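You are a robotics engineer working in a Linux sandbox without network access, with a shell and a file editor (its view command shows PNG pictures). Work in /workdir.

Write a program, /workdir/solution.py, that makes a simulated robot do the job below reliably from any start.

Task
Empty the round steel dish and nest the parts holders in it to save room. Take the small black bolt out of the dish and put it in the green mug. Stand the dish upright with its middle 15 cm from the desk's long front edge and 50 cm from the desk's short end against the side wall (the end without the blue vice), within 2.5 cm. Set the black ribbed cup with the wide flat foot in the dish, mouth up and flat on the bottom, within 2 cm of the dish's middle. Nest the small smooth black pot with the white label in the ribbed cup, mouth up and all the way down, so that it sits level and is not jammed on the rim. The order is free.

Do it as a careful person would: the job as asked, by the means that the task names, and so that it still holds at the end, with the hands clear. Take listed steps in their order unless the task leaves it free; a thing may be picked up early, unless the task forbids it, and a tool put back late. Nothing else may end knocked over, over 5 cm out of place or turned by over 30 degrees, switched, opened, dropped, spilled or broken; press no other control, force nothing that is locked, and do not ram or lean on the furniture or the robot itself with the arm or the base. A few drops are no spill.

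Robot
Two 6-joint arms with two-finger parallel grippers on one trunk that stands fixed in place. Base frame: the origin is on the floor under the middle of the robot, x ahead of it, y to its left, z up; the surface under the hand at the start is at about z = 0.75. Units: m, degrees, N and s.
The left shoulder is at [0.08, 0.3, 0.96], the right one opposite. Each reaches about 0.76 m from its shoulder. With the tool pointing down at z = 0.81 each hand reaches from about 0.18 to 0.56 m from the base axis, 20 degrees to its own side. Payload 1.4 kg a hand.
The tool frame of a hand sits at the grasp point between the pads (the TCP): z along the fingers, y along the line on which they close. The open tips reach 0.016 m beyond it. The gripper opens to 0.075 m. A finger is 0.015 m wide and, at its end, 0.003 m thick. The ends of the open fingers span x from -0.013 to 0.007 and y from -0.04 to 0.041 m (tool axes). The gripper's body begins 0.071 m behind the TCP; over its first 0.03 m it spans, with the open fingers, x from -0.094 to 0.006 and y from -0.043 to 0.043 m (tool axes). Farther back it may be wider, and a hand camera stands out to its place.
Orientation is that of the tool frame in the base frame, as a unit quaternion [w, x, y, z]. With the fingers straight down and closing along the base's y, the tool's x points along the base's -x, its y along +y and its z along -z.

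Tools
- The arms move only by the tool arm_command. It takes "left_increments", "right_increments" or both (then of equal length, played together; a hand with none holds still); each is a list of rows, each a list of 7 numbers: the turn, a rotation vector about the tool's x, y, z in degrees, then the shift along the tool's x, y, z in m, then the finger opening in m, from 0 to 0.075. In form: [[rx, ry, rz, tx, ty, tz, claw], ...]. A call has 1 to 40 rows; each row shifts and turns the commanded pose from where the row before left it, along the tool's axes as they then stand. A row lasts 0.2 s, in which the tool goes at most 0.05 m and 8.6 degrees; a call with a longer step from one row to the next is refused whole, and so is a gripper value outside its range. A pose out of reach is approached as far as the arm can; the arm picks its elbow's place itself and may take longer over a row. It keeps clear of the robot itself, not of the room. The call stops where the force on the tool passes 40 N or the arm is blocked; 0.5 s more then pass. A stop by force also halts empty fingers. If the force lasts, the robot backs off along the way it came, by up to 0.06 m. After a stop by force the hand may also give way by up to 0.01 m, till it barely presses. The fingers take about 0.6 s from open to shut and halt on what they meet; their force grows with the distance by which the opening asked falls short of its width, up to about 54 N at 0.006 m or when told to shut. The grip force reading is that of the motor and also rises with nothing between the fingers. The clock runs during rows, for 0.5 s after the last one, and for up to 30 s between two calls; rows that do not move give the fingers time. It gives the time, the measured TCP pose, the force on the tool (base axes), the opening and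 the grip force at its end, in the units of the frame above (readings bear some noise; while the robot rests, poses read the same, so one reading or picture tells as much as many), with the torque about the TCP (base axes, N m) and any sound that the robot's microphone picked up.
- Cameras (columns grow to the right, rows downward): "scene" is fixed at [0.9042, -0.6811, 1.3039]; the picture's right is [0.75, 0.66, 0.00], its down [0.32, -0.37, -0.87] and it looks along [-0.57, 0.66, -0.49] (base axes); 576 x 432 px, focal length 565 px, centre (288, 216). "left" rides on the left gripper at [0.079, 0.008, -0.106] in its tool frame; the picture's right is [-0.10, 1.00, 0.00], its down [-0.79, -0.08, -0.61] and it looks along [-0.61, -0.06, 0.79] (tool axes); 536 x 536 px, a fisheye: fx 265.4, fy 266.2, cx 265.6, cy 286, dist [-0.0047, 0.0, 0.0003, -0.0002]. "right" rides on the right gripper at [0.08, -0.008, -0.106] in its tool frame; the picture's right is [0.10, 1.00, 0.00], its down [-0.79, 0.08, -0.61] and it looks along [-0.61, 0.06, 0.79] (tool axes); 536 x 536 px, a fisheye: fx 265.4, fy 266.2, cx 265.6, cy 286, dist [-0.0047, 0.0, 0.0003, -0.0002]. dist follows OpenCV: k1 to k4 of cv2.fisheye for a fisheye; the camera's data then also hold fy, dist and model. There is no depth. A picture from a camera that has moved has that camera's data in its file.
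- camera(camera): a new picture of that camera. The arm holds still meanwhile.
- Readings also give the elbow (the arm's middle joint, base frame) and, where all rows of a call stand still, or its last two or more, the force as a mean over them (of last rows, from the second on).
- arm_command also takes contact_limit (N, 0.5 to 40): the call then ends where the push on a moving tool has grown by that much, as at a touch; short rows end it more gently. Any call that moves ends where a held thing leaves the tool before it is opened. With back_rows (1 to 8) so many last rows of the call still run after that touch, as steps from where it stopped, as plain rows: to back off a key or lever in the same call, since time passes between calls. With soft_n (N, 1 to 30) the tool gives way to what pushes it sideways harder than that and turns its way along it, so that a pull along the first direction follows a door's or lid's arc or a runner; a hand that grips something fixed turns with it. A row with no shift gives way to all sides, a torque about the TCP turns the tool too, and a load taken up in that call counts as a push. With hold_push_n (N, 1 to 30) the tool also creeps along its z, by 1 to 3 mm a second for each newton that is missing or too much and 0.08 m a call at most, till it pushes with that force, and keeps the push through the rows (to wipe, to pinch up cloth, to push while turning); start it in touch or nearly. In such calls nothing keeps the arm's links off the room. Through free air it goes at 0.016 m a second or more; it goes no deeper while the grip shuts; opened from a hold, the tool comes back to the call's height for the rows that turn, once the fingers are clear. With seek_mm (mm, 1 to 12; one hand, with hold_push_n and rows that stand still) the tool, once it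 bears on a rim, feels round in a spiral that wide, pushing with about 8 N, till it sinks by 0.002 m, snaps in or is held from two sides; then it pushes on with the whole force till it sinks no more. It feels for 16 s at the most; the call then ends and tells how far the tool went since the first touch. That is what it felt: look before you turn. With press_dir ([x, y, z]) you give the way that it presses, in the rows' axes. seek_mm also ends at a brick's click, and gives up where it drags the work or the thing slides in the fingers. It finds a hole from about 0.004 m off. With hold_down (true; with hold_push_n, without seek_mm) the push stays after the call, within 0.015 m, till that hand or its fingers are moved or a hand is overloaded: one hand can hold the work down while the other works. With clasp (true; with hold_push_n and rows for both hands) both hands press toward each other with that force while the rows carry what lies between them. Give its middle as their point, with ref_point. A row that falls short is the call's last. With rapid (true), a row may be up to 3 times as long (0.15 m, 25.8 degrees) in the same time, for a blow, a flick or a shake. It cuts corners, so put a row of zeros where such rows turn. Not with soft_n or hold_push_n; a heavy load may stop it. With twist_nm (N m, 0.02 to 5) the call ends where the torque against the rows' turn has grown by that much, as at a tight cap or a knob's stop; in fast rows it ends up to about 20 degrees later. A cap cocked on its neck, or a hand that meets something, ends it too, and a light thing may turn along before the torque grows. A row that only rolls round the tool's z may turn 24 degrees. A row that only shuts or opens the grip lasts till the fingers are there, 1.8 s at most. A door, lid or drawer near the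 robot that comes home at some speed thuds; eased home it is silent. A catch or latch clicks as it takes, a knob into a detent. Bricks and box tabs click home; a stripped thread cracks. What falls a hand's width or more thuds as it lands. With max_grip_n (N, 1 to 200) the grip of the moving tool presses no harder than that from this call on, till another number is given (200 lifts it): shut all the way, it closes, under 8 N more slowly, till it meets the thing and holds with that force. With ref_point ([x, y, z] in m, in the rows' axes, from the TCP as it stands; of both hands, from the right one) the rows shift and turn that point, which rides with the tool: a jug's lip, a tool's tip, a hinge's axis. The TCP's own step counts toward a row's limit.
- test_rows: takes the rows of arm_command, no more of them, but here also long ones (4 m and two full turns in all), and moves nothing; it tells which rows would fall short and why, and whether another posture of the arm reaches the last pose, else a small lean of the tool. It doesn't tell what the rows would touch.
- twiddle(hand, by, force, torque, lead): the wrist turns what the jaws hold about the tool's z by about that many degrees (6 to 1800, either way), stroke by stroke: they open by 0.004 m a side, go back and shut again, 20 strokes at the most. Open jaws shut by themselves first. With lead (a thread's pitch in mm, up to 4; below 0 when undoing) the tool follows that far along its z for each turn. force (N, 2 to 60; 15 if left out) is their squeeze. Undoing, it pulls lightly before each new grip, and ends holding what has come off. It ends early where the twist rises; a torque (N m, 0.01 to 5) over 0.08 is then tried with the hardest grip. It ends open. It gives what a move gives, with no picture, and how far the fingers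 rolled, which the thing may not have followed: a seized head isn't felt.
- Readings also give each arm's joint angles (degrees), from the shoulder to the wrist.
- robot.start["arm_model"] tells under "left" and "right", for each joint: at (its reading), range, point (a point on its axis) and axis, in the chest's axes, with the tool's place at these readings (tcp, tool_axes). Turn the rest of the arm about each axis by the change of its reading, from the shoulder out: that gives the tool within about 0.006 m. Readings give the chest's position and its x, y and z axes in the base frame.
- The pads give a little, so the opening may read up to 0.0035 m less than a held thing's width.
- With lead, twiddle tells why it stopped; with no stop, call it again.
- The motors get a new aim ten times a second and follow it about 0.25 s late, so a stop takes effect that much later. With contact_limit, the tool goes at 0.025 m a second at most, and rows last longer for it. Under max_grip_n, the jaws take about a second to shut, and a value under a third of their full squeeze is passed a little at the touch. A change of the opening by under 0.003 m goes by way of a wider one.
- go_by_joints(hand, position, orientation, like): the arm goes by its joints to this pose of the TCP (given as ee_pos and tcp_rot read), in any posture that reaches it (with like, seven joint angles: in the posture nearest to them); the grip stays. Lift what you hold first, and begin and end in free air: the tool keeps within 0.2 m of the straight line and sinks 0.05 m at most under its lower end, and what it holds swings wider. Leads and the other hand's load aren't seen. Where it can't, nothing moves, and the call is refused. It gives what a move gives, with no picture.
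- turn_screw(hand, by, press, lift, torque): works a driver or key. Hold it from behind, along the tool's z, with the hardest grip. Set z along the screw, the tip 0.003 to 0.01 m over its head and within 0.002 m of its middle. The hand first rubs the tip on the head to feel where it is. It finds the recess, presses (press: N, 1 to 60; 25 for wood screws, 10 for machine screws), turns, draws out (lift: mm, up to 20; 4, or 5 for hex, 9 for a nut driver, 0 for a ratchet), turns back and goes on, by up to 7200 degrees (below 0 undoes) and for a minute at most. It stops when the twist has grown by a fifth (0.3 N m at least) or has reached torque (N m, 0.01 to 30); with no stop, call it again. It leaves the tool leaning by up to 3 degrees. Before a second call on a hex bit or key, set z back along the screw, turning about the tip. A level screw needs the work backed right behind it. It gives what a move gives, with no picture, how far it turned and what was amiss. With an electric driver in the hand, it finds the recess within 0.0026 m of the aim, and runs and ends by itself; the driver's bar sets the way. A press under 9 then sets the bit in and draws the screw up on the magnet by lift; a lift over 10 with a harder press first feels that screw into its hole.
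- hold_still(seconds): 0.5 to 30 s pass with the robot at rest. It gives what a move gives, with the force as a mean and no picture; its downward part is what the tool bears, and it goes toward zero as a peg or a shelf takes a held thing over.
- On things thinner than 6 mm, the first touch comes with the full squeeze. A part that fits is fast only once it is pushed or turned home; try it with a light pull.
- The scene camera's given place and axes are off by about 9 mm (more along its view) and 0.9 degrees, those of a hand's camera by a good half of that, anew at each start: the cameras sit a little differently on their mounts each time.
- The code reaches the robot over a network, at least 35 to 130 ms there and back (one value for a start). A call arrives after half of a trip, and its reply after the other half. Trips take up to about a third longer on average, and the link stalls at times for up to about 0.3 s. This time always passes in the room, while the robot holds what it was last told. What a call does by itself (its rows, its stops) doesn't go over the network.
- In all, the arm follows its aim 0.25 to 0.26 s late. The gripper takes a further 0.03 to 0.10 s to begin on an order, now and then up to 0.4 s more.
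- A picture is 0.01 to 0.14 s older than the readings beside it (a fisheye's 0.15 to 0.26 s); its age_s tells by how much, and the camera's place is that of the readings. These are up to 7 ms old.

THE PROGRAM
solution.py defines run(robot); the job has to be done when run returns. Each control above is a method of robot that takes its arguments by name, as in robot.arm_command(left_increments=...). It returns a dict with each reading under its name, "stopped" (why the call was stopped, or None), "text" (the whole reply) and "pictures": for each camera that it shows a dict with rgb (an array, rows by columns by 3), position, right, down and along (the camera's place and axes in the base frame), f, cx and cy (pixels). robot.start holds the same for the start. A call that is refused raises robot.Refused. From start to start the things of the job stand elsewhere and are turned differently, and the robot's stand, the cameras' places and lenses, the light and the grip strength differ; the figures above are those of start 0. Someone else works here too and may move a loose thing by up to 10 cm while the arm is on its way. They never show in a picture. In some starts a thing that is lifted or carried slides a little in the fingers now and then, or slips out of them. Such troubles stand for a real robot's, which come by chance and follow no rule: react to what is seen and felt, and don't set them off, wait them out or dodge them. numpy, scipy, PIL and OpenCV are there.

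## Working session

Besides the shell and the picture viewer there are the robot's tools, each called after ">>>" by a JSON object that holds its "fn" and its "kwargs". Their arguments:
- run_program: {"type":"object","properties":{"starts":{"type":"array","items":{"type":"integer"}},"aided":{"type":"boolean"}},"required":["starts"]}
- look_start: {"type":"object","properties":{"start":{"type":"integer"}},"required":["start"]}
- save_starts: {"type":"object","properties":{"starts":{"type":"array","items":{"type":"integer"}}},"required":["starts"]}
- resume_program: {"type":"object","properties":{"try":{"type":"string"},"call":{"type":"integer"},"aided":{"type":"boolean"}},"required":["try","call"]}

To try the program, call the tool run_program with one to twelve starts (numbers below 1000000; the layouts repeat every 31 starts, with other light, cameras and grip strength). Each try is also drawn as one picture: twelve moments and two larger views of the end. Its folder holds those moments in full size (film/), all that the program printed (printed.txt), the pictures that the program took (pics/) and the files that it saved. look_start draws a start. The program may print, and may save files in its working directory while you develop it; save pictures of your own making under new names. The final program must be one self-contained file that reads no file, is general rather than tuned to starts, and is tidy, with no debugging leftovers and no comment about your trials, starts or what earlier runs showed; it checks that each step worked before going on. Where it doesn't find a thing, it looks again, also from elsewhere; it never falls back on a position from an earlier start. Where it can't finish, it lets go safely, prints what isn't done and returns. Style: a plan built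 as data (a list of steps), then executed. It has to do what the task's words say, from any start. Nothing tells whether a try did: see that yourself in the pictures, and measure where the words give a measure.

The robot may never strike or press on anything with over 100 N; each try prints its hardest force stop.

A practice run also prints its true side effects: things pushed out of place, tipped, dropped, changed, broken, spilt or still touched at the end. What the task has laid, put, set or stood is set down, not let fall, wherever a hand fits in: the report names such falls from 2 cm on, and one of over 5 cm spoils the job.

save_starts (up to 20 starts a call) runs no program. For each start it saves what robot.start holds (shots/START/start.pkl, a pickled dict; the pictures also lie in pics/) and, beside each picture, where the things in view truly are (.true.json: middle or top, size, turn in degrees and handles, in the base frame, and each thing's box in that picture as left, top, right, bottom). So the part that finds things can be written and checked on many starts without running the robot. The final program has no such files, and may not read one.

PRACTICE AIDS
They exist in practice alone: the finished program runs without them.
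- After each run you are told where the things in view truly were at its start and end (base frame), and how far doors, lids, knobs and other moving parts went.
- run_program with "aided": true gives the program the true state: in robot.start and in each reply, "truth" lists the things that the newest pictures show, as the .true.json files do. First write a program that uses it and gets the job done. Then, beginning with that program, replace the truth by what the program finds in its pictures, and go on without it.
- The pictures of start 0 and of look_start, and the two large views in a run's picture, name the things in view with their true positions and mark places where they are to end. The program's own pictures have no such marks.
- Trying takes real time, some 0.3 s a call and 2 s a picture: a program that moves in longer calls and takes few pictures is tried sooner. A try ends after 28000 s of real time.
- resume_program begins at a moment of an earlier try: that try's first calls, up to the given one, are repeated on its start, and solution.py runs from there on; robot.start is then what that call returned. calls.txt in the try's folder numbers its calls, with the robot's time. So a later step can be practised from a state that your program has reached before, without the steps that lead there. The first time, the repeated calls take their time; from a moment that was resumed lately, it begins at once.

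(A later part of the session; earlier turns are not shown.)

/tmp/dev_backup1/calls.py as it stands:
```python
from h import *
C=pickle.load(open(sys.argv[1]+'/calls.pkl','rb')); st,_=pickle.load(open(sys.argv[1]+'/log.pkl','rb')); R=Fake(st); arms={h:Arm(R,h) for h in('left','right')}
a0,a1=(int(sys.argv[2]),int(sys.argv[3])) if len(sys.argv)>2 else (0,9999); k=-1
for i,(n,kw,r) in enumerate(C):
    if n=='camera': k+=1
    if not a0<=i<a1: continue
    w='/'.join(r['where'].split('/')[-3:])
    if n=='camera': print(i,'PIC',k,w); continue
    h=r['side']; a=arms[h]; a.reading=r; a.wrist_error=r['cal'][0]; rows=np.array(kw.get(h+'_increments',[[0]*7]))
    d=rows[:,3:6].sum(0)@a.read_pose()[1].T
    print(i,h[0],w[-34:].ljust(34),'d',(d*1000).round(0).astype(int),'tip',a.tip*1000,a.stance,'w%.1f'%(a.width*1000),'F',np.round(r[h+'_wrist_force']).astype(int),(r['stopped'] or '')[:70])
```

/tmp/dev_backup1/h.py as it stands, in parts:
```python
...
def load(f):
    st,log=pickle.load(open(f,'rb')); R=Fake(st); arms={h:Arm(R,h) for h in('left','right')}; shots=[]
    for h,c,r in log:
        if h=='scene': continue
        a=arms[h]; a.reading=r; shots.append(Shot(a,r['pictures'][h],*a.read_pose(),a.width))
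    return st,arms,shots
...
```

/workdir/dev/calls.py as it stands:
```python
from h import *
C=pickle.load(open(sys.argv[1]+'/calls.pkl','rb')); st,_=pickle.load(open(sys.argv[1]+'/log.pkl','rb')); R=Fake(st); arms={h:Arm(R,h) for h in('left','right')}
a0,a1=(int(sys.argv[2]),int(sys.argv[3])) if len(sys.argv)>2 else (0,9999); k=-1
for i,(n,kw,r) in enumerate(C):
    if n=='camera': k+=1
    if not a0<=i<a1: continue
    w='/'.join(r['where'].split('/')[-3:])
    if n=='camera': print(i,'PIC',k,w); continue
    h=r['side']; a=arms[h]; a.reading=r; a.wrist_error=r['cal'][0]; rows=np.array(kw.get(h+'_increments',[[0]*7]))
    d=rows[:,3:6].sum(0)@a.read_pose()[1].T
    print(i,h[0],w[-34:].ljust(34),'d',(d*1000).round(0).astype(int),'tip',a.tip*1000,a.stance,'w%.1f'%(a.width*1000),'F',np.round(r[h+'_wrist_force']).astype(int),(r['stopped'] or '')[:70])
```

>>> {"fn": "resume_program", "kwargs": {"try": "012_start9", "call": 200, "aided": true}}

```text
start 9: the program ran to its end; ended at 204 s after 27 calls; force stops 0; side effects: black pot is still touched; picture: runs/016_start9/film.png
truly, at the start (base frame, m): short five-millimetre bolt middle [0.46, -0.091, 0.767], turned -90.0 degrees; mug middle [0.48, -0.323, 0.797], turned -61.0 degrees; steel parts dish middle [0.46, -0.08, 0.771], turned -90.0 degrees; desk front strip top [0.445, -0.55, 0.75], turned -90.0 degrees; ribbed end cap middle [0.441, 0.354, 0.762], turned 137.0 degrees; small black pot middle [0.354, 0.254, 0.767], turned -93.0 degrees; cross screwdriver middle [0.615, -0.5, 0.765], turned -82.0 degrees; vented controller lid middle [0.659, -0.072, 0.784], turned -61.0 degrees; black controller box middle [0.666, -0.069, 0.766], turned -69.0 degrees; yellow bolt middle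 [0.615, -0.64, 0.768], turned -78.0 degrees; yellow nut middle [0.615, -0.64, 0.764], turned -78.0 degrees
truly, at the end (base frame, m): mug middle [0.479, -0.323, 0.797], turned -62.0 degrees; steel parts dish middle [0.466, 0.106, 0.771], turned -71.0 degrees; desk front strip top [0.445, -0.55, 0.75], turned -90.0 degrees; ribbed end cap middle [0.471, 0.108, 0.776], turned 108.0 degrees; small black pot middle [0.471, 0.108, 0.79], turned -112.0 degrees; medium eight-millimetre bolt middle [0.608, 0.223, 0.755], turned -80.0 degrees; controller power button middle [0.628, -0.04, 0.768], slid to -0.0 (shut 0.0, open 0.002); vented controller lid middle [0.659, -0.072, 0.784], turned -61.0 degrees; black controller box middle [0.666, -0.069, 0.766], turned -69.0 degrees; black controller box cord middle [0.767, 0.178, 0.764]; long eight-millimetre bolt middle [0.601, 0.513, 0.755], turned -100.0 degrees; controller plug middle [0.868, 0.3, 0.88], turned -90.0 degrees; short eight-millimetre bolt middle [0.666, 0.499, 0.755], turned -60.0 degrees
truly, parts that move: controller power button slides from 0 (shut) to 2 (open) mm: -0 at the start, -0 to -0 on the way, -0 at the end
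press z794.4 F 15 rel 140.0 depth 14 tilt 0 0 [0.468, 0.108]
3(0, 1, 0) z794.8 F 16 rel 139.0 depth 14 tilt 0 0 [0.468, 0.108]
3(0, -1, 0) z795.9 F 13 rel 140.0 depth 14 tilt 4 4 [0.469, 0.108]
3(0, 0, 1) z795.2 F 16 rel 139.0 depth 14 tilt 2 1 [0.468, 0.108]
3(0, 0, -1) z794.4 F 15 rel 139.0 depth 14 tilt 0 1 [0.469, 0.108]
3(0, 0, 0) z794.6 F 14 rel 139.0 depth 14 tilt 0 0 [0.469, 0.108]
5(0, 1, 0) z795.0 F 14 rel 140.0 depth 14 tilt 0 0 [0.469, 0.108]
5(0, -1, 0) z793.7 F 12 rel 140.0 depth 14 tilt 0 0 [0.47, 0.108]
5(0, 0, 1) z796.6 F 15 rel 140.0 depth 14 tilt 4 4 [0.469, 0.107]
5(0, 0, -1) z794.8 F 14 rel 140.0 depth 14 tilt 2 2 [0.47, 0.108]
5(0, 0, 0) z794.4 F 14 rel 140.0 depth 14 tilt 1 0 [0.47, 0.108]
press z791.8 F 23 rel 140.0 depth 14 tilt 0 0 [0.471, 0.108]
```

```bash
cd /workdir && cat > dev/pics.py <<'EOF'
from h import *
st,log=pickle.load(open(sys.argv[1]+'/log.pkl','rb'))
print('; '.join(f"{i}{h[0]} {'/'.join(r['where'].split('/')[-4:-1])}{'+'+r['load'][0] if r['load'] else ''}" for i,(h,c,r) in enumerate(log) if 'look_round' not in r['where'] and (len(sys.argv)<3 or int(sys.argv[2])<=i<int(sys.argv[3]))))
EOF
python3 dev/pics.py runs/012_start5 14 40; python3 dev/pics.py runs/012_start4 24 60;  python3 dev/pics.py runs/012_start3 7 12; python3 dev/calls.py runs/012_start3 14 26 | cut -c1-110
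```

```text
14r take/approach/sight; 15r take/approach/sight; 16r play/set_down/sight; 17l take/approach/sight; 18l take/approach/sight; 19l bring/play/take+cup; 20l set_down/approach/sight+cup; 21r set_down/approach/sight; 22l play/set_down/sight; 30l take/approach/sight; 31l take/approach/sight; 32l bring/play/take+cup; 33l set_down/approach/sight+cup; 34r set_down/approach/sight; 35l play/set_down/sight
24r take/approach/sight; 25r take/approach/sight; 26r bring/play/take+cup; 27r set_down/approach/sight+cup; 28r play/set_down/sight; 29r take/approach/sight; 30r take/approach/sight; 31r bring/play/take+pot; 32r set_down/approach/sight+pot; 33r play/set_down/sight; 34l play/set_down/sight; 42r take/approach/sight; 43r take/approach/sight; 44r bring/play/take+pot; 45r set_down/approach/sight+pot; 46l set_down/approach/sight; 47r play/set_down/sight; 55r take/approach/sight; 56r take/approach/sight; 57r bring/play/take+cup; 58r set_down/approach/sight+cup; 59r play/set_down/sight
7l attempt/find_bolt; 8r attempt/find_bolt; 9r attempt/find_bolt; 10r attempt/find_bolt
14 PIC 4 attempt/survey/look_round
15 r survey/look_round/travel           d [ -3 125  -1] tip [ 309.4 -331.1 1001.2] [-10.7  -0.1   0.2] w75.0 F
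16 PIC 5 attempt/survey/look_round
17 r survey/look_round/travel           d [-63  51   8] tip [ 262.4 -267.6 1008.9] [ 9.9  0.5 -0. ] w75.0 F [1
18 PIC 6 attempt/survey/look_round
19 r travel/park/travel                 d [-2 -2  1] tip [ 256.9 -270.8 1008. ] [10.6  0.7 -0.7] w75.0 F [-1  
20 l attempt/find_bolt/travel           d [ 327 -137  -37] tip [588.5 110.1 890. ] [-20.4  29.2  -0.4] w75.0 F
21 l find_bolt/travel/settle            d [ 5  4 -8] tip [596.  114.  883.1] [-20.1  30.7  -0.2] w75.0 F [-9  
22 PIC 7 attempt/find_bolt/look
23 l park/travel/creep                  d [0 0 8] tip [599.2 113.6 894.2] [-20.1  31.3  -0.1] w75.0 F [ 4 -2  
24 l travel/park/travel                 d [-293   66  197] tip [ 272.8  218.2 1006.9] [-10.7   1.5   0.3] w75.
25 l park/travel/settle                 d [-12   2   3] tip [ 269.6  219.3 1006.7] [-10.5   0.9   0. ] w75.0 F
```

```bash
cd /workdir && cat dev/build.sh && wc -l dev/p*.py && cat dev/p1_head.py dev/p2_arm.py
```

```text
#!/bin/bash
cd /workdir/dev; cat p[1-9]_*.py > sol.py; cat sol.py log_tail.py > ../solution.py
  102 dev/p1_head.py
  155 dev/p2_arm.py
  216 dev/p3_vision.py
  117 dev/p4_survey.py
  305 dev/p5_bench.py
  328 dev/p6_job.py
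    3 dev/pics.py
   35 dev/pnp.py
    9 dev/pnp0.py
 1270 total
"""Put the bolt in the mug, stand the dish on its spot, and nest the ribbed cup and the pot in it.

The hands first survey the desk and calibrate themselves on their own fingertips and on the room's
straight lines. Every grasp and every set-down is then aimed from close by with the hand's camera.

Lengths are in m. A "stance" is a tool orientation (yaw, lean, cant) in degrees: the tool points down,
its camera looks along the yaw, the fingers lean outward by lean, and their closing line tilts by cant.
"""
from collections import Counter, namedtuple
from copy import copy

import cv2
import numpy as np
from scipy.ndimage import gaussian_filter1d, maximum_filter1d
from scipy.optimize import least_squares
from scipy.signal import fftconvolve, find_peaks
from scipy.spatial.transform import Rotation

DESK = 0.75
FROM_FRONT, FROM_END = 0.15, 0.50
FLOORS = {"mug": 0.007, "dish": 0.013, "cup": 0.003}  # how high a thing's inner floor lies above its foot
DISH_SLANT = 22
UP = np.array([0.0, 0.0, 1.0])

OPEN = 0.075
SPREAD = {"bolt": 0.026, "dish": 0.034, "cup": OPEN, "pot": OPEN}  # the fingers' opening before they take a thing
WIDTHS = {"bolt": (0.001, 0.012), "dish": (0.0005, 0.012), "cup": (0.050, 0.072), "pot": (0.044, 0.062)}  # and when they hold it
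BACKLASH = 0.016  # how far the command runs ahead before a hand turns back
TIP = np.array([0.006, 0.0, 0.016])  # the fingers' leading corner, in tool axes
# A finger's cross-sections: tool z, tool x of its far edge, thickness at the near and at the far edge.
FINGER = [(0.016, -0.007, 0.003, 0.003), (-0.012, -0.031, 0.012, 0.006), (-0.040, -0.060, 0.028, 0.012),
          (-0.055, -0.094, 0.036, 0.02), (-0.070, -0.094, 0.036, 0.036)]
SHELF = np.array([[-0.09, -0.425, 0.80], [0.155, 0.425, 0.86]])  # the part of the trunk that bears the arms


class Setback(Exception):
    """A step did not work out this time."""


class Moved(Setback):
    """A thing has been moved since the hand set out for it."""


def turn(vector):
    return Rotation.from_rotvec(vector).as_matrix()


def unit(v):
    return v / np.linalg.norm(v, axis=-1, keepdims=True)


def heading(degrees):
    a = np.radians(degrees)
    return np.stack([np.cos(a), np.sin(a), 0 * a], -1)


def bearing(v):
    return np.degrees(np.arctan2(v[..., 1], v[..., 0]))


def wrap(degrees):
    return (degrees + 180) % 360 - 180


def apart(a, b):
    return np.linalg.norm((a - b)[..., :2], axis=-1)


def axes_of(stance):
    yaw, lean, cant = np.reshape(stance, (-1, 3)).T
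    return Rotation.from_euler("ZXY", np.c_[yaw, cant, 180 - lean], degrees=True).as_matrix().reshape(*np.shape(stance), 3)


def stance_of(axes):
    yaw, cant, pitch = Rotation.from_matrix(axes).as_euler("ZXY", degrees=True)
    return np.array([yaw, wrap(180 - pitch), cant])


def picture_axes(picture):
    return Rotation.from_matrix(np.stack([picture["right"], picture["down"], picture["along"]], 1)).as_matrix()


def box_corners(xs, ys, zs):
    return np.array([[x, y, z] for x in xs for y in ys for z in zs], float)


def finger_sections(opening, side):
    return [np.array([[x, side * (opening / 2 + t), z] for x, t in ((0.007, 0), (0.007, near), (far, thin), (far, 0))])
            for z, far, near, thin in FINGER]


def hand_points(opening):
    """Points all over the hand, its camera and its wrist, from the fingertips' leading corner, in tool axes."""
    parts = [box_corners(np.linspace(-0.094, 0.007, 5), np.linspace(-0.07, 0.07, 6), (-0.06, -0.1)),
             box_corners((-0.12, -0.06, 0.0), (-0.04, 0, 0.04), (-0.13, -0.2)),
             box_corners((0.03, 0.06, 0.085, 0.102), (-0.027, 0, 0.027), (-0.088, -0.125))]
    for side in (-1, 1):
        sections = finger_sections(opening, side)
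        parts += [np.linspace(a, b, 3, endpoint=False).reshape(-1, 3) for a, b in zip(sections, sections[1:])]
    return np.vstack(parts) - TIP


class Arm:
    """One arm. Its poses are those of the fingertips' leading corner, with the wrist's errors taken out."""

    def __init__(self, robot, side):
        self.robot, self.side, self.reading = robot, side, robot.start
        self.opening = OPEN
        self.load = None
        self.sense = 0  # whether it last crept up (1) or down (-1)
        self.wrist_error = np.zeros(3)
        tcp, axes = self.read_pose()
        picture = robot.start["pictures"][side]
        self.camera_place = (picture["position"] - tcp) @ axes
        self.camera_axes = axes.T @ picture_axes(picture)

        model = robot.start["arm_model"][side]
        point, roll_axis = np.array(model["point"]), np.array(model["axis"][6])
        wrist = point[6] + roll_axis * ((point[5] - point[6]) @ roll_axis)
        self.wrist = np.array(model["tool_axes"]) @ (wrist - model["tcp"])
        self.base = np.array([*point[0, :2], point[1, 2]]) + robot.start["chest position"]
        self.links = [apart(point[1], point[0]), *np.linalg.norm([point[3] - point[1], point[4] - point[3], wrist - point[4]], axis=1)]

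    def read_pose(self):
        w, x, y, z = self.reading[self.side + "_tcp_rot"]
        return np.array(self.reading[self.side + "_ee_pos"]), Rotation.from_quat([x, y, z, w]).as_matrix()

    def wrist_axes(self, tcp, axes):
        """The three wrist joints' axes, as rows."""
        pitch = heading(bearing(tcp + axes @ self.wrist - self.base) + 90)
        return np.array([pitch, unit(np.cross(pitch, axes[:, 2])), axes[:, 2]])

    def true_axes(self, tcp, axes, direction=1):
        return turn(direction * self.wrist_error @ self.wrist_axes(tcp, axes)) @ axes

    def pose(self):
        tcp, axes = self.read_pose()
        axes = self.true_axes(tcp, axes)
        return tcp + axes @ TIP, axes

    @property
    def tip(self):
        return self.pose()[0]

    @property
    def stance(self):
        return stance_of(self.pose()[1])

    @property
    def width(self):
        return self.reading[self.side + "_width"]

    @property
    def holds(self):
        """Whether the fingers are still shut on what they took."""
        return self.load is not None and WIDTHS[self.load.name][0] < self.width < WIDTHS[self.load.name][1]

    def load_foot(self):
        tip, axes = self.pose()
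        return tip + axes @ self.load.foot

    def load_points(self):
        """Points all over the load, as hand_points gives them."""
        return self.load.foot + self.load.body

    def strain(self, tips, axes):
        """How near these poses take the joints to their ends: 0 is easy, 1 is the most that will do."""
        offset, upper, fore, hand = self.links
        wrist = tips + axes @ (self.wrist - TIP) - self.base
        ahead = heading(bearing(wrist))
        across = np.cross(UP, ahead)
        x, z = axes[..., 0], axes[..., 2]
        down = unit(z - across * (z * across).sum(-1, keepdims=True))
        joint = wrist - hand * down - offset * ahead
        span = np.linalg.norm(joint, axis=-1)
        bend = np.arccos(np.clip((span ** 2 - upper ** 2 - fore ** 2) / (2 * upper * fore), -1, 1))
        shoulder = np.arctan2((joint * ahead).sum(-1), joint[..., 2]) - np.arcsin(fore * np.sin(bend) / span)
        pitch = wrap(np.degrees(np.arctan2((down * ahead).sum(-1), down[..., 2]) - shoulder - bend)) - 14
        level = np.cross(across, down)
        roll = np.degrees(np.arctan2((np.cross(level, x) * z).sum(-1), (level * x).sum(-1)))
        terms = [(span - (upper + fore - 0.045)) / 0.04, (np.degrees(bend) - 135) / 20, (abs(pitch) - 76) / 10,
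                 (abs(roll) - 90) / 22, (abs(bearing(wrist)) - 110) / 25]
        return np.maximum(np.max(terms, 0), 0)

    def command(self, rows, **options):
        for i in range(0, len(rows), 40):
            self.reading = self.robot.arm_command(**{self.side + "_increments": rows[i:i + 40]}, **options)
            if self.reading["stopped"]:
                return False
        return True

    def follow(self, path, step=0.04, **options):
        """Goes through (tip, stance) waypoints; False if the robot stopped on the way."""
        tcp, axes = self.read_pose()
        rows = []
        for tip, stance in path:
            goal_axes = axes_of(stance)
            goal = tip - goal_axes @ TIP
            spin = Rotation.from_matrix(axes.T @ self.true_axes(goal, goal_axes, -1)).as_rotvec()
            count = int(max(np.linalg.norm(goal - tcp) / step, np.degrees(np.linalg.norm(spin)) / 8)) + 1
            for _ in range(count):
                rows.append([float(v) for v in (*np.degrees(spin) / count, *(goal - tcp) @ axes / count, self.opening)])
                axes = axes @ turn(spin / count)
            tcp = goal
        return self.command(rows, **options)

    def go(self, path, step=0.04, sense=0):
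        self.sense = sense
        if not self.follow(path, step):
            raise Setback(f"the {self.side} arm was stopped: {self.reading['stopped']}")

    def settle(self, tip, stance, within=0.005):
        """Goes straight to a pose and takes up what the soft joints leave short."""
        for _ in range(3):
            if np.linalg.norm(self.tip - tip) > within:
                self.go([(tip, stance)], 0.02)

    def creep(self, tip, stance, step=0.01, way=UP, press=0.011):
        """Goes up or down a line to a pose in short steps, each of which steers back onto the line.

        False if the hand comes to bear on something first. That shows in its command running ahead of it
        by more than `press`; the hand then eases off till it barely presses.
        """
        sign = np.sign(tip[2] - self.tip[2])
        lag, slack = np.zeros(6), 0 if sign == self.sense else BACKLASH
        while (left := sign * (tip[2] - self.tip[2])) > 0.001:
            asked = min(step, left + 0.001)
            goal = tip - sign * (left - asked) * way
            self.go([(goal, stance)], sense=sign)
            lag += np.r_[goal - self.tip, wrap(stance - self.stance)]
            if sign * (goal[2] - self.tip[2]) < 0.3 * asked:
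                lag, slack = np.zeros(6), 0
            if sign * lag[2] > press + slack:
                self.go([(self.tip - lag[:3] + sign * (slack + 0.003) * UP, self.stance - lag[3:])], sense=sign)
                return False
        return True

    def touch_down(self, tip, stance, beyond=0.015):
        """Goes down until it bears on something, which is expected at this pose; False if it has met nothing."""
        near = tip + UP * min(0.014, self.tip[2] - tip[2])
        return not (self.creep(near, stance) and self.creep(tip - UP * beyond, stance, 0.005))

    def grip(self, opening, rows=2, **options):
        self.opening = opening
        self.command([[0, 0, 0, 0, 0, 0, opening]] * rows, **options)

    def snap(self):
        """A picture with the readings that belong to it."""
        picture = self.robot.camera(camera=self.side)["pictures"][self.side]
        return Shot(self, picture, *self.read_pose(), self.width)


Shot = namedtuple("Shot", "arm picture tcp axes opening")
# A held thing: its foot from the fingertips and points on it from its foot (both in tool axes), and what lies in it.
Load = namedtuple("Load", "name foot body contents stance")
```

```bash
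cd /workdir && cat dev/p3_vision.py
```

```text
GREY, SHADE, GREEN, WARMTH = range(4)
# A circular edge of a round thing: which part of it shows, in which layer of the picture,
# and whether that layer rises outward (1), falls (-1) or may do either (0).
Ring = namedtuple("Ring", "radius z shows layer sign")
# A round thing: the least slope that counts as one of its edges, and the least quality of a true fit.
Shape = namedtuple("Shape", "radius height contrast quality rings")
SHAPES = {
    "mug": Shape(0.040, 0.095, 3, 0.45, [Ring(0.0375, 0.095, "whole", GREY, 0), Ring(0.0378, 0.094, "near", GREEN, 1),
                                         Ring(0.0375, 0.0076, "near", GREEN, -1)]),
    "dish": Shape(0.075, 0.042, 3, 0.5, [Ring(0.074, 0.042, "whole", GREY, 0), Ring(0.062, 0.014, "inside", GREY, 0)]),
    "cup": Shape(0.036, 0.024, 5, 0.58, [Ring(0.0286, 0.024, "outline", SHADE, 1), Ring(0.0348, 0.0037, "outline", SHADE, 1)]),
    "pot": Shape(0.028, 0.035, 5, 0.5, [Ring(0.0274, 0.035, "whole", SHADE, 1), Ring(0.0242, 0.0055, "outline", SHADE, 1)]),
}
# The pot all the way down in the cup.
SHAPES["nest"] = Shape(0.036, 0.038, 5, 0.55, [Ring(0.0274, 0.038, "outline", SHADE, 1), *SHAPES["cup"].rings])
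ROUND = ("mug", "dish", "cup", "pot")
Fit = namedtuple("Fit", "foot quality seen")


def sample(image, uv):
    flat = uv.astype(np.float32).reshape(uv.shape[0], -1, 2)
    out = cv2.remap(image, flat[..., 0], flat[..., 1], cv2.INTER_LINEAR)
    return out.reshape(uv.shape[:-1] + image.shape[2:])


def fisheye(picture, rays):
    """The pixels of rays that are given in the camera's axes."""
    r = np.hypot(rays[..., 0], rays[..., 1]) + 1e-12
    angle = np.arctan2(r, rays[..., 2])
    scale = angle * np.polyval([*picture["dist"][::-1], 1], angle * angle) / r
    return np.stack([picture["cx"] + picture["f"] * scale * rays[..., 0],
                     picture["cy"] + picture["fy"] * scale * rays[..., 1]], -1)


def circle(radius, z=0.0, count=24):
    return radius * heading(np.arange(count) * 360 / count) + UP * z


def square(reach, cell):
    line = np.arange(-round(reach / cell), round(reach / cell) + 1) * cell
    x, y = np.meshgrid(line, line)
    return np.stack([x, y, 0 * x], -1)


class View:
    """A hand camera's picture, placed in the room, with the hand itself masked."""

    def __init__(self, shot):
        self.shot, arm = shot, shot.arm
        self.tool = arm.true_axes(shot.tcp, shot.axes)
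        self.place, self.axes = shot.tcp + self.tool @ arm.camera_place, self.tool @ arm.camera_axes
        self.rgb = shot.picture["rgb"].astype(np.float32)
        self.grey = cv2.GaussianBlur(self.rgb.mean(2), (0, 0), 0.6)
        red, green, blue = np.moveaxis(cv2.GaussianBlur(self.rgb, (0, 0), 0.8), 2, 0)
        greenness = np.clip(150 * (green - np.maximum(red, blue)) / (green + 15), 0, 40)
        self.layers = np.dstack([self.grey, 40 * np.log(self.grey + 10), greenness, 100 * (red - blue) / (red + blue + 15)])
        v, u = np.indices(self.grey.shape)
        self.mask = np.zeros_like(self.grey)
        self.mask[5:-5, 5:-5] = (np.hypot(u - shot.picture["cx"], v - shot.picture["cy"]) < 1.06 * shot.picture["f"])[5:-5, 5:-5]
        parts = [box_corners((0.007, -0.094), (-0.05, 0.05), (-0.056, -0.095)),
                 box_corners((-0.012, -0.075), (-0.033, 0.033), (-0.09, -0.2))]
        for side in (-1, 1):
            sections = finger_sections(shot.opening, side)
            parts += [np.vstack(pair) for pair in zip(sections, sections[1:])]
        for part in parts:
            self.hide(shot.tcp + ((part[:, None] + part) / 2).reshape(-1, 3) @ self.tool.T)

    def project(self, points):
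        return fisheye(self.shot.picture, (points - self.place) @ self.axes)

    def hide(self, points):
        outline = cv2.convexHull(self.project(points).round().astype(np.int32))
        cv2.fillConvexPoly(self.mask, outline, 0)
        cv2.polylines(self.mask, [outline], True, 0, 5)

    def hide_round(self, name, foot):
        shape = SHAPES[name]
        self.hide(foot + np.vstack([circle(shape.radius + 0.002, z) for z in (0, shape.height)]))

    def ring_peaks(self, name, around, reach, count):
        """The places near a point where the picture best shows a thing's circles."""
        shape, cell = SHAPES[name], 0.002
        grid = around + square(reach + shape.radius, cell)
        votes = 0
        for ring in shape.rings:
            uv = self.project(grid + UP * ring.z)
            dy, dx = np.gradient(cv2.GaussianBlur(sample(self.layers, uv)[..., ring.layer], (0, 0), 1.0))
            slope = (dx + 1j * dy) / np.sqrt(dx ** 2 + dy ** 2 + shape.contrast ** 2 / 4) * (sample(self.mask, uv) > 0.99)
            offset = square(ring.radius + 0.005, cell) @ [-1, -1j, 0]
            band = np.exp(-0.5 * ((abs(offset) - ring.radius) / 0.002) ** 2)
            power = 1 if ring.sign else 2
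            kernel = (ring.sign or 1) * band / band.sum() * np.exp(-1j * power * np.angle(offset))
            votes = votes + fftconvolve(slope ** power, kernel, "same").real
        votes[apart(grid, around) > reach] = 0
        peaks = (votes == cv2.dilate(votes, np.ones((15, 15)))) & (votes > 0.2)
        return grid[peaks][np.argsort(-votes[peaks])[:count]]

    def ring_points(self, rings, foot, axes):
        """The points of a thing's circles that should show: offsets, pixels, outward normals, layers and signs."""
        eye = (self.place - foot) @ axes

        def radius_at(points, z):
            return apart(eye + (points - eye) * (z - eye[2]) / (points[:, 2:] - eye[2]), 0)

        rows = []
        for ring in rings:
            p = circle(ring.radius, ring.z, 72)
            if ring.shows == "outline":
                p = p[np.all([radius_at(p, other.z) > other.radius for other in rings if other != ring], 0)]
            elif ring.shows == "inside":
                p = p[radius_at(p, rings[0].z) < rings[0].radius - 0.003]
            elif ring.shows == "near":
                p = p[(p[:, :2] * unit(eye - p)[:, :2]).sum(1) > 0.1 * ring.radius]
            rows += [[*point, ring.layer, ring.sign] for point in p]
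        points, kinds = np.hsplit(np.array(rows), [3])
        uv = self.project(foot + points @ axes.T)
        along = unit(self.project(foot + (points + 0.01 * np.cross(UP, points)) @ axes.T) - uv)
        free = sample(self.mask, uv) > 0.99
        return points[free] @ axes.T, uv[free], along[free, ::-1] * [-1, 1], kinds[free].astype(int), free.mean()

    def fit_round(self, name, foot, axes=np.eye(3), height_doubt=0.008):
        """Draws a thing's circles onto the picture's edges, starting from a guess of its foot."""
        shape, guess = SHAPES[name], foot
        for reach in (7, 5, 3, 2, 2):
            points, uv, normal, kinds, seen = self.ring_points(shape.rings, foot, axes)
            if len(points) < 12:
                return Fit(foot, 0.0, 0.0)
            shift, strength = edges_near(self.layers, uv, normal, *kinds.T, reach)
            weight = strength ** 2 / (strength ** 2 + shape.contrast ** 2)
            jacobian = np.stack([((self.project(foot + points + 1e-4 * e) - uv) * normal).sum(1) / 1e-4 for e in np.eye(3)], 1)
            prior, step = np.diag([100, 100, height_doubt ** -2]), np.zeros(3)
            for scale in (reach, reach / 2, reach / 3, reach / 3):
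                weighted = jacobian.T * weight / (1 + ((shift - jacobian @ step) / scale) ** 2) ** 2 / 8
                step = np.linalg.solve(weighted @ jacobian + prior, weighted @ shift + prior @ (guess - foot))
            foot = foot + step
        slack = 0.5 + 0.1 / np.linalg.norm(foot - self.place)
        return Fit(foot, np.mean(weight * np.exp(-0.5 * ((shift - jacobian @ step) / slack) ** 2)), seen)

    def slide(self, point, z):
        """The point at another height that shows at the same pixel."""
        return self.place + (point - self.place) * (z - self.place[2]) / (point[2] - self.place[2])

    def best_fit(self, name, top, support):
        """The best fit of a thing whose top shows where this point does."""
        height = SHAPES[name].height
        fits = [self.fit_round(name, self.slide(top, support + height + dz) - UP * height) for dz in (-0.006, 0, 0.006)]
        return max(fits, key=lambda fit: fit.quality)

    def find_round(self, name, around, reach, support, rivals=()):
        """The best true fit of a thing near a point that none of its rivals explains better, or None.

        support gives the height that a thing would stand at.
        """
        shape, fits = SHAPES[name], []
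        for peak in [around, *self.ring_peaks(name, around, reach, 4)]:
            fit = self.fit_round(name, self.slide(peak, support(name, peak)))
            if fit.quality > 0.6 * shape.quality and fit.seen > 0.4:
                fits.append(self.best_fit(name, fit.foot + UP * shape.height, support(name, peak)))
        for fit in sorted(fits, key=lambda fit: -fit.quality * fit.seen ** 0.25):
            if fit.quality < shape.quality or fit.seen < 0.45 or (name == "mug" and not self.shows_green(fit.foot)):
                continue
            if name not in rivals or all(self.best_fit(rival, fit.foot + UP * shape.height, support(rival, fit.foot)).quality < fit.quality
                                         for rival in rivals if rival != name):
                return fit
        return None

    def shows_green(self, foot):
        """Whether the wall that a mug at this place turns to the camera is green."""
        side = bearing(self.place - foot) + np.arange(-40, 41, 10)
        uv = self.project(foot + 0.039 * heading(side) + np.array([0.03, 0.05, 0.07])[:, None, None] * UP)
        return np.mean((sample(self.layers[..., GREEN], uv) > 5) & (sample(self.mask, uv) > 0.99)) > 0.3

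    def handle_votes(self, foot):
        """For every 10 degrees round the mug: how much speaks for its handle being there."""
        body = np.zeros_like(self.mask)
        hull = self.project(foot + np.vstack([circle(0.042), circle(0.042, SHAPES["mug"].height)]))
        cv2.fillConvexPoly(body, cv2.convexHull(hull.astype(np.int32)), 1)
        uv = self.project(foot + np.array([circle(r, z, 36) for r, z in ((0.06, 0.077), (0.071, 0.058), (0.062, 0.035))]))
        green = sample(cv2.dilate(self.layers[..., GREEN], np.ones((3, 3))), uv) > 8
        return (np.where(green, 1, -1) * sample(self.mask * (1 - body), uv)).sum(0)

    def find_bolt(self, around, reach):
        """The darkest bolt-sized bar near a point, at that point's height: how much darker it is, its middle and its yaw."""
        cell = 0.0008
        grid, patch = around + square(reach + 0.02, cell), square(0.02, cell)
        uv = self.project(grid)
        shade = sample(self.layers[..., SHADE], uv)
        hidden = cv2.dilate((sample(self.mask, uv) < 0.99).astype(np.uint8), np.ones((15, 15))) > 0
        bars = []
        for yaw in range(0, 180, 6):
            along, across = patch @ heading(yaw), patch @ heading(yaw + 90)

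            def mean(x, y, half_length, half_width):
                box = (abs(along - x) < half_length) & (abs(across - y) < half_width)
                return cv2.filter2D(shade, -1, box / box.sum())

            bar = np.max([mean(x, 0, 0.004, 0.0012) for x in (-0.008, 0, 0.008)], 0)
            sides = [mean(0, y, 0.009, 0.0012) for y in (-0.0062, 0.0062)]
            ends = [mean(x, 0, 0.0015, 0.002) for x in (-0.0175, 0.0175)]
            contrast = np.where(hidden | (apart(grid, around) > reach), 0, np.min(sides + ends, 0) - bar)
            best = np.unravel_index(contrast.argmax(), contrast.shape)
            bars.append((contrast[best], grid[best], yaw))
        return max(bars, key=lambda bar: bar[0])


def edges_near(layers, uv, normal, layer, signs, reach):
    """How far along each normal the strongest near edge lies, in pixels, and how strong it is."""
    steps = np.arange(-reach - 1, reach + 1.01, 0.5)
    line = sample(layers, uv[:, None] + steps[:, None] * normal[:, None])[np.arange(len(uv)), :, layer]
    slope, steps = line[:, 2:] - line[:, :-2], steps[1:-1]
    slope = np.where(signs[:, None] == 0, abs(slope), signs[:, None] * slope)
    best = (slope * np.exp(-0.5 * (steps / reach) ** 2))[:, 1:-1].argmax(1) + 1
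    before, peak, after = (slope[np.arange(len(best)), best + d] for d in (-1, 0, 1))
    return steps[best] + 0.25 * np.clip((before - after) / np.minimum(before - 2 * peak + after, -1e-6), -2, 2), np.maximum(peak, 0)
```

```bash
cd /workdir && cat dev/p5_bench.py
```

```text
# What each thing may lie in, the innermost first.
HOLDERS = {"mug": (), "dish": (), "cup": ("dish",), "nest": ("dish",), "pot": ("cup", "dish"), "bolt": ("mug", "dish")}


def radius_of(name):
    return SHAPES[name].radius if name in SHAPES else 0.014


class Bench:
    """What is known of the desk and of the things on it. A thing's place is the middle of its foot."""

    def __init__(self):
        self.things = {}
        self.handle_votes = np.zeros(36)
        self.bolt_yaw = 0.0
        self.inward, self.along = np.eye(3)[:2]
        self.front = self.end = np.inf

    @property
    def spot(self):
        """Where the dish is to stand."""
        return (self.front + FROM_FRONT) * self.inward + (self.end - FROM_END) * self.along + UP * DESK

    def read_survey(self, shots):
        """Calibrates the hands on these pictures, then finds the things and the desk's edges in them."""
        turns = {}
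        for arm in dict.fromkeys(shot.arm for shot in shots):
            own = [shot for shot in shots if shot.arm is arm]
            calibrate_mount(arm, own)
            turns[arm] = calibrate_wrist(arm, own)

        def views_for(room_turn):
            for arm, seen in turns.items():
                arm.wrist_error[2] = np.radians(wrap(4 * (seen - room_turn)) / 4)
            return [View(shot) for shot in shots]

        def place_of(name):
            return consensus([(foot, np.linalg.norm(foot - views[i].place) ** -4) for i, foot in sightings[name]], f"the {name}")

        self.things = {}
        room_turn = bearing(heading(4 * np.array(list(turns.values()))).sum(0)) / 4
        views = views_for(room_turn)
        sightings = {name: [] for name in ROUND}
        for i, view in enumerate(views):
            for name, foot in self.sightings(view, ROUND, anywhere=True):
                sightings[name].append((i, foot))
        sightings = {name: [(i, foot) for i, foot in found if apart(foot, place_of(name)) < 0.05] if found else []
                     for name, found in sightings.items()}
        room_turn += common_turn([[(views[i], foot) for i, foot in found] for found in sightings.values() if found])
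        rough, views = views, views_for(room_turn)
        sightings = {name: [(i, views[i].place + views[i].axes @ rough[i].axes.T @ (foot - rough[i].place)) for i, foot in found]
                     for name, found in sightings.items()}
        self.things = {name: place_of(name) for name in ROUND}
        self.handle_votes = sum(views[i].handle_votes(foot) for i, foot in sightings["mug"])

        # All things lie ahead of the robot, and seen from the front the side wall is at the desk's left end.
        feet = np.array(list(self.things.values()))
        self.inward = max(heading(room_turn + 90 * np.arange(4)), key=lambda way: (feet @ way).min())
        self.along = np.cross(UP, self.inward)
        front = front_edge(views, self.inward, self.along, feet)
        self.front, self.end = front, wall_end(views, self.inward, self.along, feet, front)

    def sightings(self, view, names, anywhere=False):
        """Yields the name and the place of each of these things that a picture shows, as a rule near where it was."""
        def find(name, rivals=()):
            if anywhere:
                return view.find_round(name, view.place + UP * (DESK - view.place[2]), 0.48, self.support, rivals)
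            return view.find_round(name, self.things["cup" if name == "nest" else name], 0.13, self.support, rivals)

        black = [name for name in names if name in ("cup", "pot")]
        for name in names:
            if name not in black and (fit := find(name)):
                yield name, fit.foot
        rivals = black + ["nest"] * (len(black) == 2)
        feet = {name: fit.foot for name in black if (fit := find(name, rivals))}
        if len(feet) < len(black) == 2 and (fit := find("nest", rivals)):
            feet = {"cup": fit.foot, "pot": fit.foot + UP * FLOORS["cup"]}
        yield from feet.items()

    def find_bolt(self, view, near):
        """Notes where the bolt is if a picture shows it in what holds this point, or else on the desk round it."""
        holder = self.holder_at("bolt", near)
        for name in ROUND:
            if name != holder:
                view.hide_round(name, self.things[name])
        around, reach, least = (self.floor(holder), SHAPES[holder].radius - 0.013, 18) if holder else (near, 0.1, 32)
        contrast, middle, yaw = view.find_bolt(around + UP * 0.0035, reach)
        print("bolt in", holder, round(contrast))
        if contrast > least and middle @ self.inward > self.front:
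            self.things["bolt"], self.bolt_yaw = middle - UP * 0.0035, yaw
            return True
        return False

    def locate(self, views):
        """Notes anew where the things are that these overviews show."""
        seen = [(view, dict(self.sightings(view, ROUND, anywhere=True))) for view in views]
        for name in ROUND:
            found = [(feet[name], np.linalg.norm(feet[name] - view.place) ** -4) for view, feet in seen if name in feet]
            if found:
                self.note(name, consensus(found, name), 0.025)

    def note(self, name, foot, beyond=0.0):
        """Takes a thing's new place if it is that far from the old one. What lay in the thing has gone with it."""
        shift = foot - self.things[name]
        if apart(shift, 0) >= beyond:
            if apart(shift, 0) > 0.02:
                for other in self.contents(name):
                    self.things[other] = self.things[other] + shift
            self.things[name] = foot

    def within(self, point, name, radius):
        return name in self.things and apart(point, self.things[name]) < radius

    def holder_at(self, name, point):
        """The innermost thing that this one would lie in at that point, or None."""
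        return next((other for other in HOLDERS[name] if self.within(point, other, SHAPES[other].radius - 0.008)), None)

    def holder_of(self, name):
        return self.holder_at(name, self.things[name]) if name in self.things else None

    def contents(self, name):
        return [other for other, foot in self.things.items()
                if name in HOLDERS[other] and self.within(foot, name, SHAPES[name].radius - 0.008)]

    def floor(self, name):
        return self.things[name] + UP * FLOORS[name]

    def support(self, name, point):
        """The height of what a thing would stand on at this point."""
        holder = self.holder_at(name, point)
        return self.floor(holder)[2] if holder else DESK

    def gap(self, points, but=()):
        """How far points are from the robot's shelf and from the things on the desk."""
        gaps = [np.maximum(SHELF[0] - points, points - SHELF[1]).max(-1)]
        for name in set(self.things) & set(ROUND) - set(but):
            foot, shape = self.things[name], SHAPES[name]
            radius, height = apart(points, foot), points[..., 2] - foot[2]
            aside = radius - shape.radius
            if name == "dish":
                aside = np.maximum(aside, 0.052 + 0.45 * height - radius)
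            gaps.append(np.maximum(aside, height - shape.height))
            if name == "mug":
                handle = foot + 0.058 * heading(10 * gaussian_filter1d(self.handle_votes, 0.8, mode="wrap").argmax())
                gaps.append(np.maximum(apart(points, handle) - 0.022, height - 0.087))
        return np.min(gaps, 0)

    def clutter_gap(self, points):
        """How far points are from the back of the desk, where other low things lie about."""
        return np.maximum(self.front + 0.27 - points @ self.inward, points[..., 2] - DESK - 0.04)

    def free_places(self, name):
        """The places on the desk's front strip where a thing can stand well clear of the others and of the dish's spot."""
        radius = radius_of(name)
        depths, stretch = np.arange(radius + 0.02, 0.26 - radius, 0.03), np.arange(-0.45, 0.36, 0.03)
        places = (self.spot + (depths[:, None, None] - FROM_FRONT) * self.inward + stretch[:, None] * self.along).reshape(-1, 3)
        free = self.gap(places + UP * 0.02, [name, *self.contents(name)]) > radius + 0.03
        if name != "dish":
            free &= np.minimum(apart(places, self.spot), apart(places, self.things["dish"])) > radius + SHAPES["dish"].radius + 0.03
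        return places[free]

    def in_the_way(self):
        """The things that stand where the dish is to go."""
        return [name for name in ("cup", "pot") if self.within(self.spot, name, 0.107) and not self.holder_of(name)]

    def pose_cost(self, arm, tips, stances, opening, but, rise):
        """How awkward these poses are, from which the hand must also rise; infinite where they will not do."""
        axes = axes_of(stances.reshape(-1, 3))
        tips = np.broadcast_to(tips, stances.shape).reshape(-1, 3)
        strain = np.maximum(arm.strain(tips, axes), arm.strain(tips + UP * rise, axes))
        cost, easy = np.full(len(tips), np.inf), strain < 1
        points = tips[easy, None] + hand_points(opening) @ axes[easy].transpose(0, 2, 1)
        gap = np.minimum(self.gap(points, but), self.end - 0.015 - points @ self.along).min(1, initial=1)
        clutter = self.clutter_gap(points).min(1, initial=1)
        cost[easy] = np.where(gap > 0.004, 3 * strain[easy] ** 2 + 4 * np.clip(1 - gap / 0.025, 0, 1) ** 2 + (clutter < 0), np.inf)
        return cost.reshape(stances.shape[:-1])

    def route(self, arm, tip, stance):
        """Waypoints round the arm's base to a pose, as low as the things on the way allow."""
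        ends = np.array([arm.tip, tip]) - arm.base
        stances = np.array([arm.stance, stance])
        stances[:, 0] = bearing(ends) + wrap(stances[:, 0] - bearing(ends))
        count = int(max(apart(*ends) / 0.02, np.ptp(stances, axis=0).max() / 7)) + 2
        radii, angles, heights = np.linspace(*np.c_[apart(ends, 0), bearing(ends), ends[:, 2]], count).T
        tips = arm.base + radii[:, None] * heading(angles) + heights[:, None] * UP
        stances = np.linspace(*stances, count)
        body, but = hand_points(arm.opening), []
        if arm.load:
            body, but = np.vstack([body, arm.load_points()]), [arm.load.name, *arm.load.contents]
        body = body @ axes_of(stances).transpose(0, 2, 1)
        for _ in range(40):
            points = tips[:, None] + body
            gap = np.min([self.gap(points, but), self.clutter_gap(points) + 0.01, points[..., 2] - DESK], 0)
            tips[gap.min(1) < 0.016, 2] += 0.005
        z = maximum_filter1d(tips[:, 2], 3)
        tips[:, 2] = np.minimum(np.maximum.accumulate(z), np.maximum.accumulate(z[::-1])[::-1])
        return list(zip(tips, stances))


Move = namedtuple("Move", "cost arm pick place target")
YAWS = np.arange(-180, 180, 10)
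TILTS = {"bolt": (np.arange(0, 40, 5), np.arange(-20, 21, 5)), "dish": (np.arange(0, 45, 5), (-DISH_SLANT, DISH_SLANT)),
         "cup": (np.arange(0, 45, 5), (0,)), "pot": (np.arange(0, 45, 5), (0,))}  # the leans and cants to take a thing with
HOVER = 0.085


def stance_grid(yaws, leans, cants):
    """Stances as a table: a row for each yaw, a column for each tilt."""
    return box_corners(yaws, leans, cants).reshape(len(yaws), -1, 3)


def grip_offset(name, stance):
    """Where the fingertips hold a thing, from its foot."""
    yaw, lean, cant = np.moveaxis(np.asarray(stance), -1, 0)
    if name == "dish":
        return UP * 0.019 - 0.0635 * heading(yaw + 90 * np.sign(cant)) - 0.004 * heading(yaw)
    if name == "bolt":
        return -0.003 * heading(yaw)
    return UP * (0.009 if name == "cup" else 0.024) - (0.006 - 0.0001 * lean[..., None]) * heading(yaw)


def way_out(name, stance):
    """The way by which the open fingers leave a thing, for each unit of height: they follow the dish's slanting wall."""
    return UP - (name == "dish") * 0.25 * heading(stance[0] + 90 * np.sign(stance[2]))


def dip_offset(stance):
    """Where the fingertips are, from the mug's foot, when the shut fingers fill its mouth."""
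    return UP * SHAPES["mug"].height - axes_of(stance) @ [-0.018, 0, -0.039] * [1, 1, 0] - UP * 0.052


def grip_cost(bench, arm, name, foot, stances):
    but = [name, *bench.contents(name), *(other for other in ("cup", "pot") if bench.within(foot, other, 0.03))]
    return bench.pose_cost(arm, foot + grip_offset(name, stances), stances, SPREAD[name], but, HOVER)


def pick_cost(bench, arm, name, stances):
    yaw, lean, cant = np.moveaxis(stances, -1, 0)
    cost = grip_cost(bench, arm, name, bench.things[name], stances)
    if name != "bolt":
        return cost + ((lean - 15) / 25) ** 2
    askew = wrap(2 * (yaw - bench.bolt_yaw)) / 2
    return cost + np.where(abs(askew) < 35, (askew / 22) ** 2, np.inf) + (lean / 25) ** 2 + (cant / 14) ** 2


def best_dip(bench, arm):
    """The cost and the stance of a hand's easiest way into the mug."""
    mug, dips = bench.things["mug"], box_corners(YAWS, np.arange(10, 35, 5), np.arange(-10, 11, 5))
    cost = bench.pose_cost(arm, mug + dip_offset(dips), dips, 0.005, ["mug"], HOVER)
    cost += ((dips[:, 1] - 20) / 10) ** 2 + (dips[:, 2] / 5) ** 2 + abs(wrap(dips[:, 0] - bearing(mug - arm.base))) / 150
    return cost.min(), dips[cost.argmin()]


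def direct_move(bench, arms, name, target):
    """The easiest way for one hand to take a thing, unless it holds it, and to bring it to a place; or None."""
    moves = []
    for arm in [arm for arm in arms if arm.load] or arms:
        if arm.load:
            picks, pick = arm.load.stance[None, None], np.zeros((1, 1))
        else:
            picks = stance_grid(YAWS, *TILTS[name])
            pick = pick_cost(bench, arm, name, picks)
        if bench.holder_at(name, target) == "mug":
            cost, dip = best_dip(bench, arm)
            moves.append(Move(pick.min() + cost, arm, picks.reshape(-1, 3)[pick.argmin()], dip, target))
            continue
        places = picks[0] * [0, 1, 1] + YAWS[:, None, None] * [1, 0, 0]
        before, after = wrap(picks[:, :1, 0] - bearing(bench.things[name] - arm.base)), wrap(YAWS - bearing(target - arm.base))
        rolling = abs(before - after) / 120 + (abs(before) + abs(after)) / 300
        total = pick[:, None] + grip_cost(bench, arm, name, target, places) + rolling[..., None]
        i, j, tilt = np.unravel_index(total.argmin(), total.shape)
        moves.append(Move(total[i, j, tilt], arm, picks[i, tilt], places[j, tilt], target))
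    move = min(moves, key=lambda move: move.cost)
    return move if np.isfinite(move.cost) else None


def move_aside(bench, arms, name, onward=None):
    """A short and easy move of a thing to a free place; if asked, to one from which an empty hand can take it onward."""
    empty = [copy(arm) for arm in arms]
    for arm in empty:
        arm.load = None
    later, moves = copy(bench), []
    ends = [bench.things[name]] + ([] if onward is None else [onward])
    for place in sorted(bench.free_places(name), key=lambda place: sum(apart(place, end) ** 2 for end in ends)):
        later.things = {**bench.things, name: place}
        if (first := direct_move(bench, arms, name, place)) and (onward is None or direct_move(later, empty, name, onward)):
            moves.append(first)
        if len(moves) == 4:
            break
    if not moves:
        raise Setback(f"no hand can move the {name} from where it is")
    return min(moves, key=lambda move: move.cost)


def best_view(bench, arms, point, height, slant):
    """An arm, a fingertip place and a stance from which the camera sees a point from this height and at this slant."""
    stances, views = box_corners(YAWS, np.arange(-10, 31, 10), (0,)), []
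    eyes = point + height * (UP - np.tan(np.radians(slant)) * heading(stances[:, 0]))
    for arm in arms:
        tips = eyes - axes_of(stances) @ (arm.camera_place - TIP)
        cost = bench.pose_cost(arm, tips, stances, arm.opening, [], 0) + ((stances[:, 1] + 25 - slant) / 30) ** 2
        cost += abs(wrap(stances[:, 0] - bearing(point - arm.base))) / 80 + 0.7 * (apart(arm.tip, point) > 0.15)
        views.append((cost.min(), arm, tips[cost.argmin()], stances[cost.argmin()]))
    cost, *view = min(views, key=lambda view: view[0])
    return view if np.isfinite(cost) else None
```

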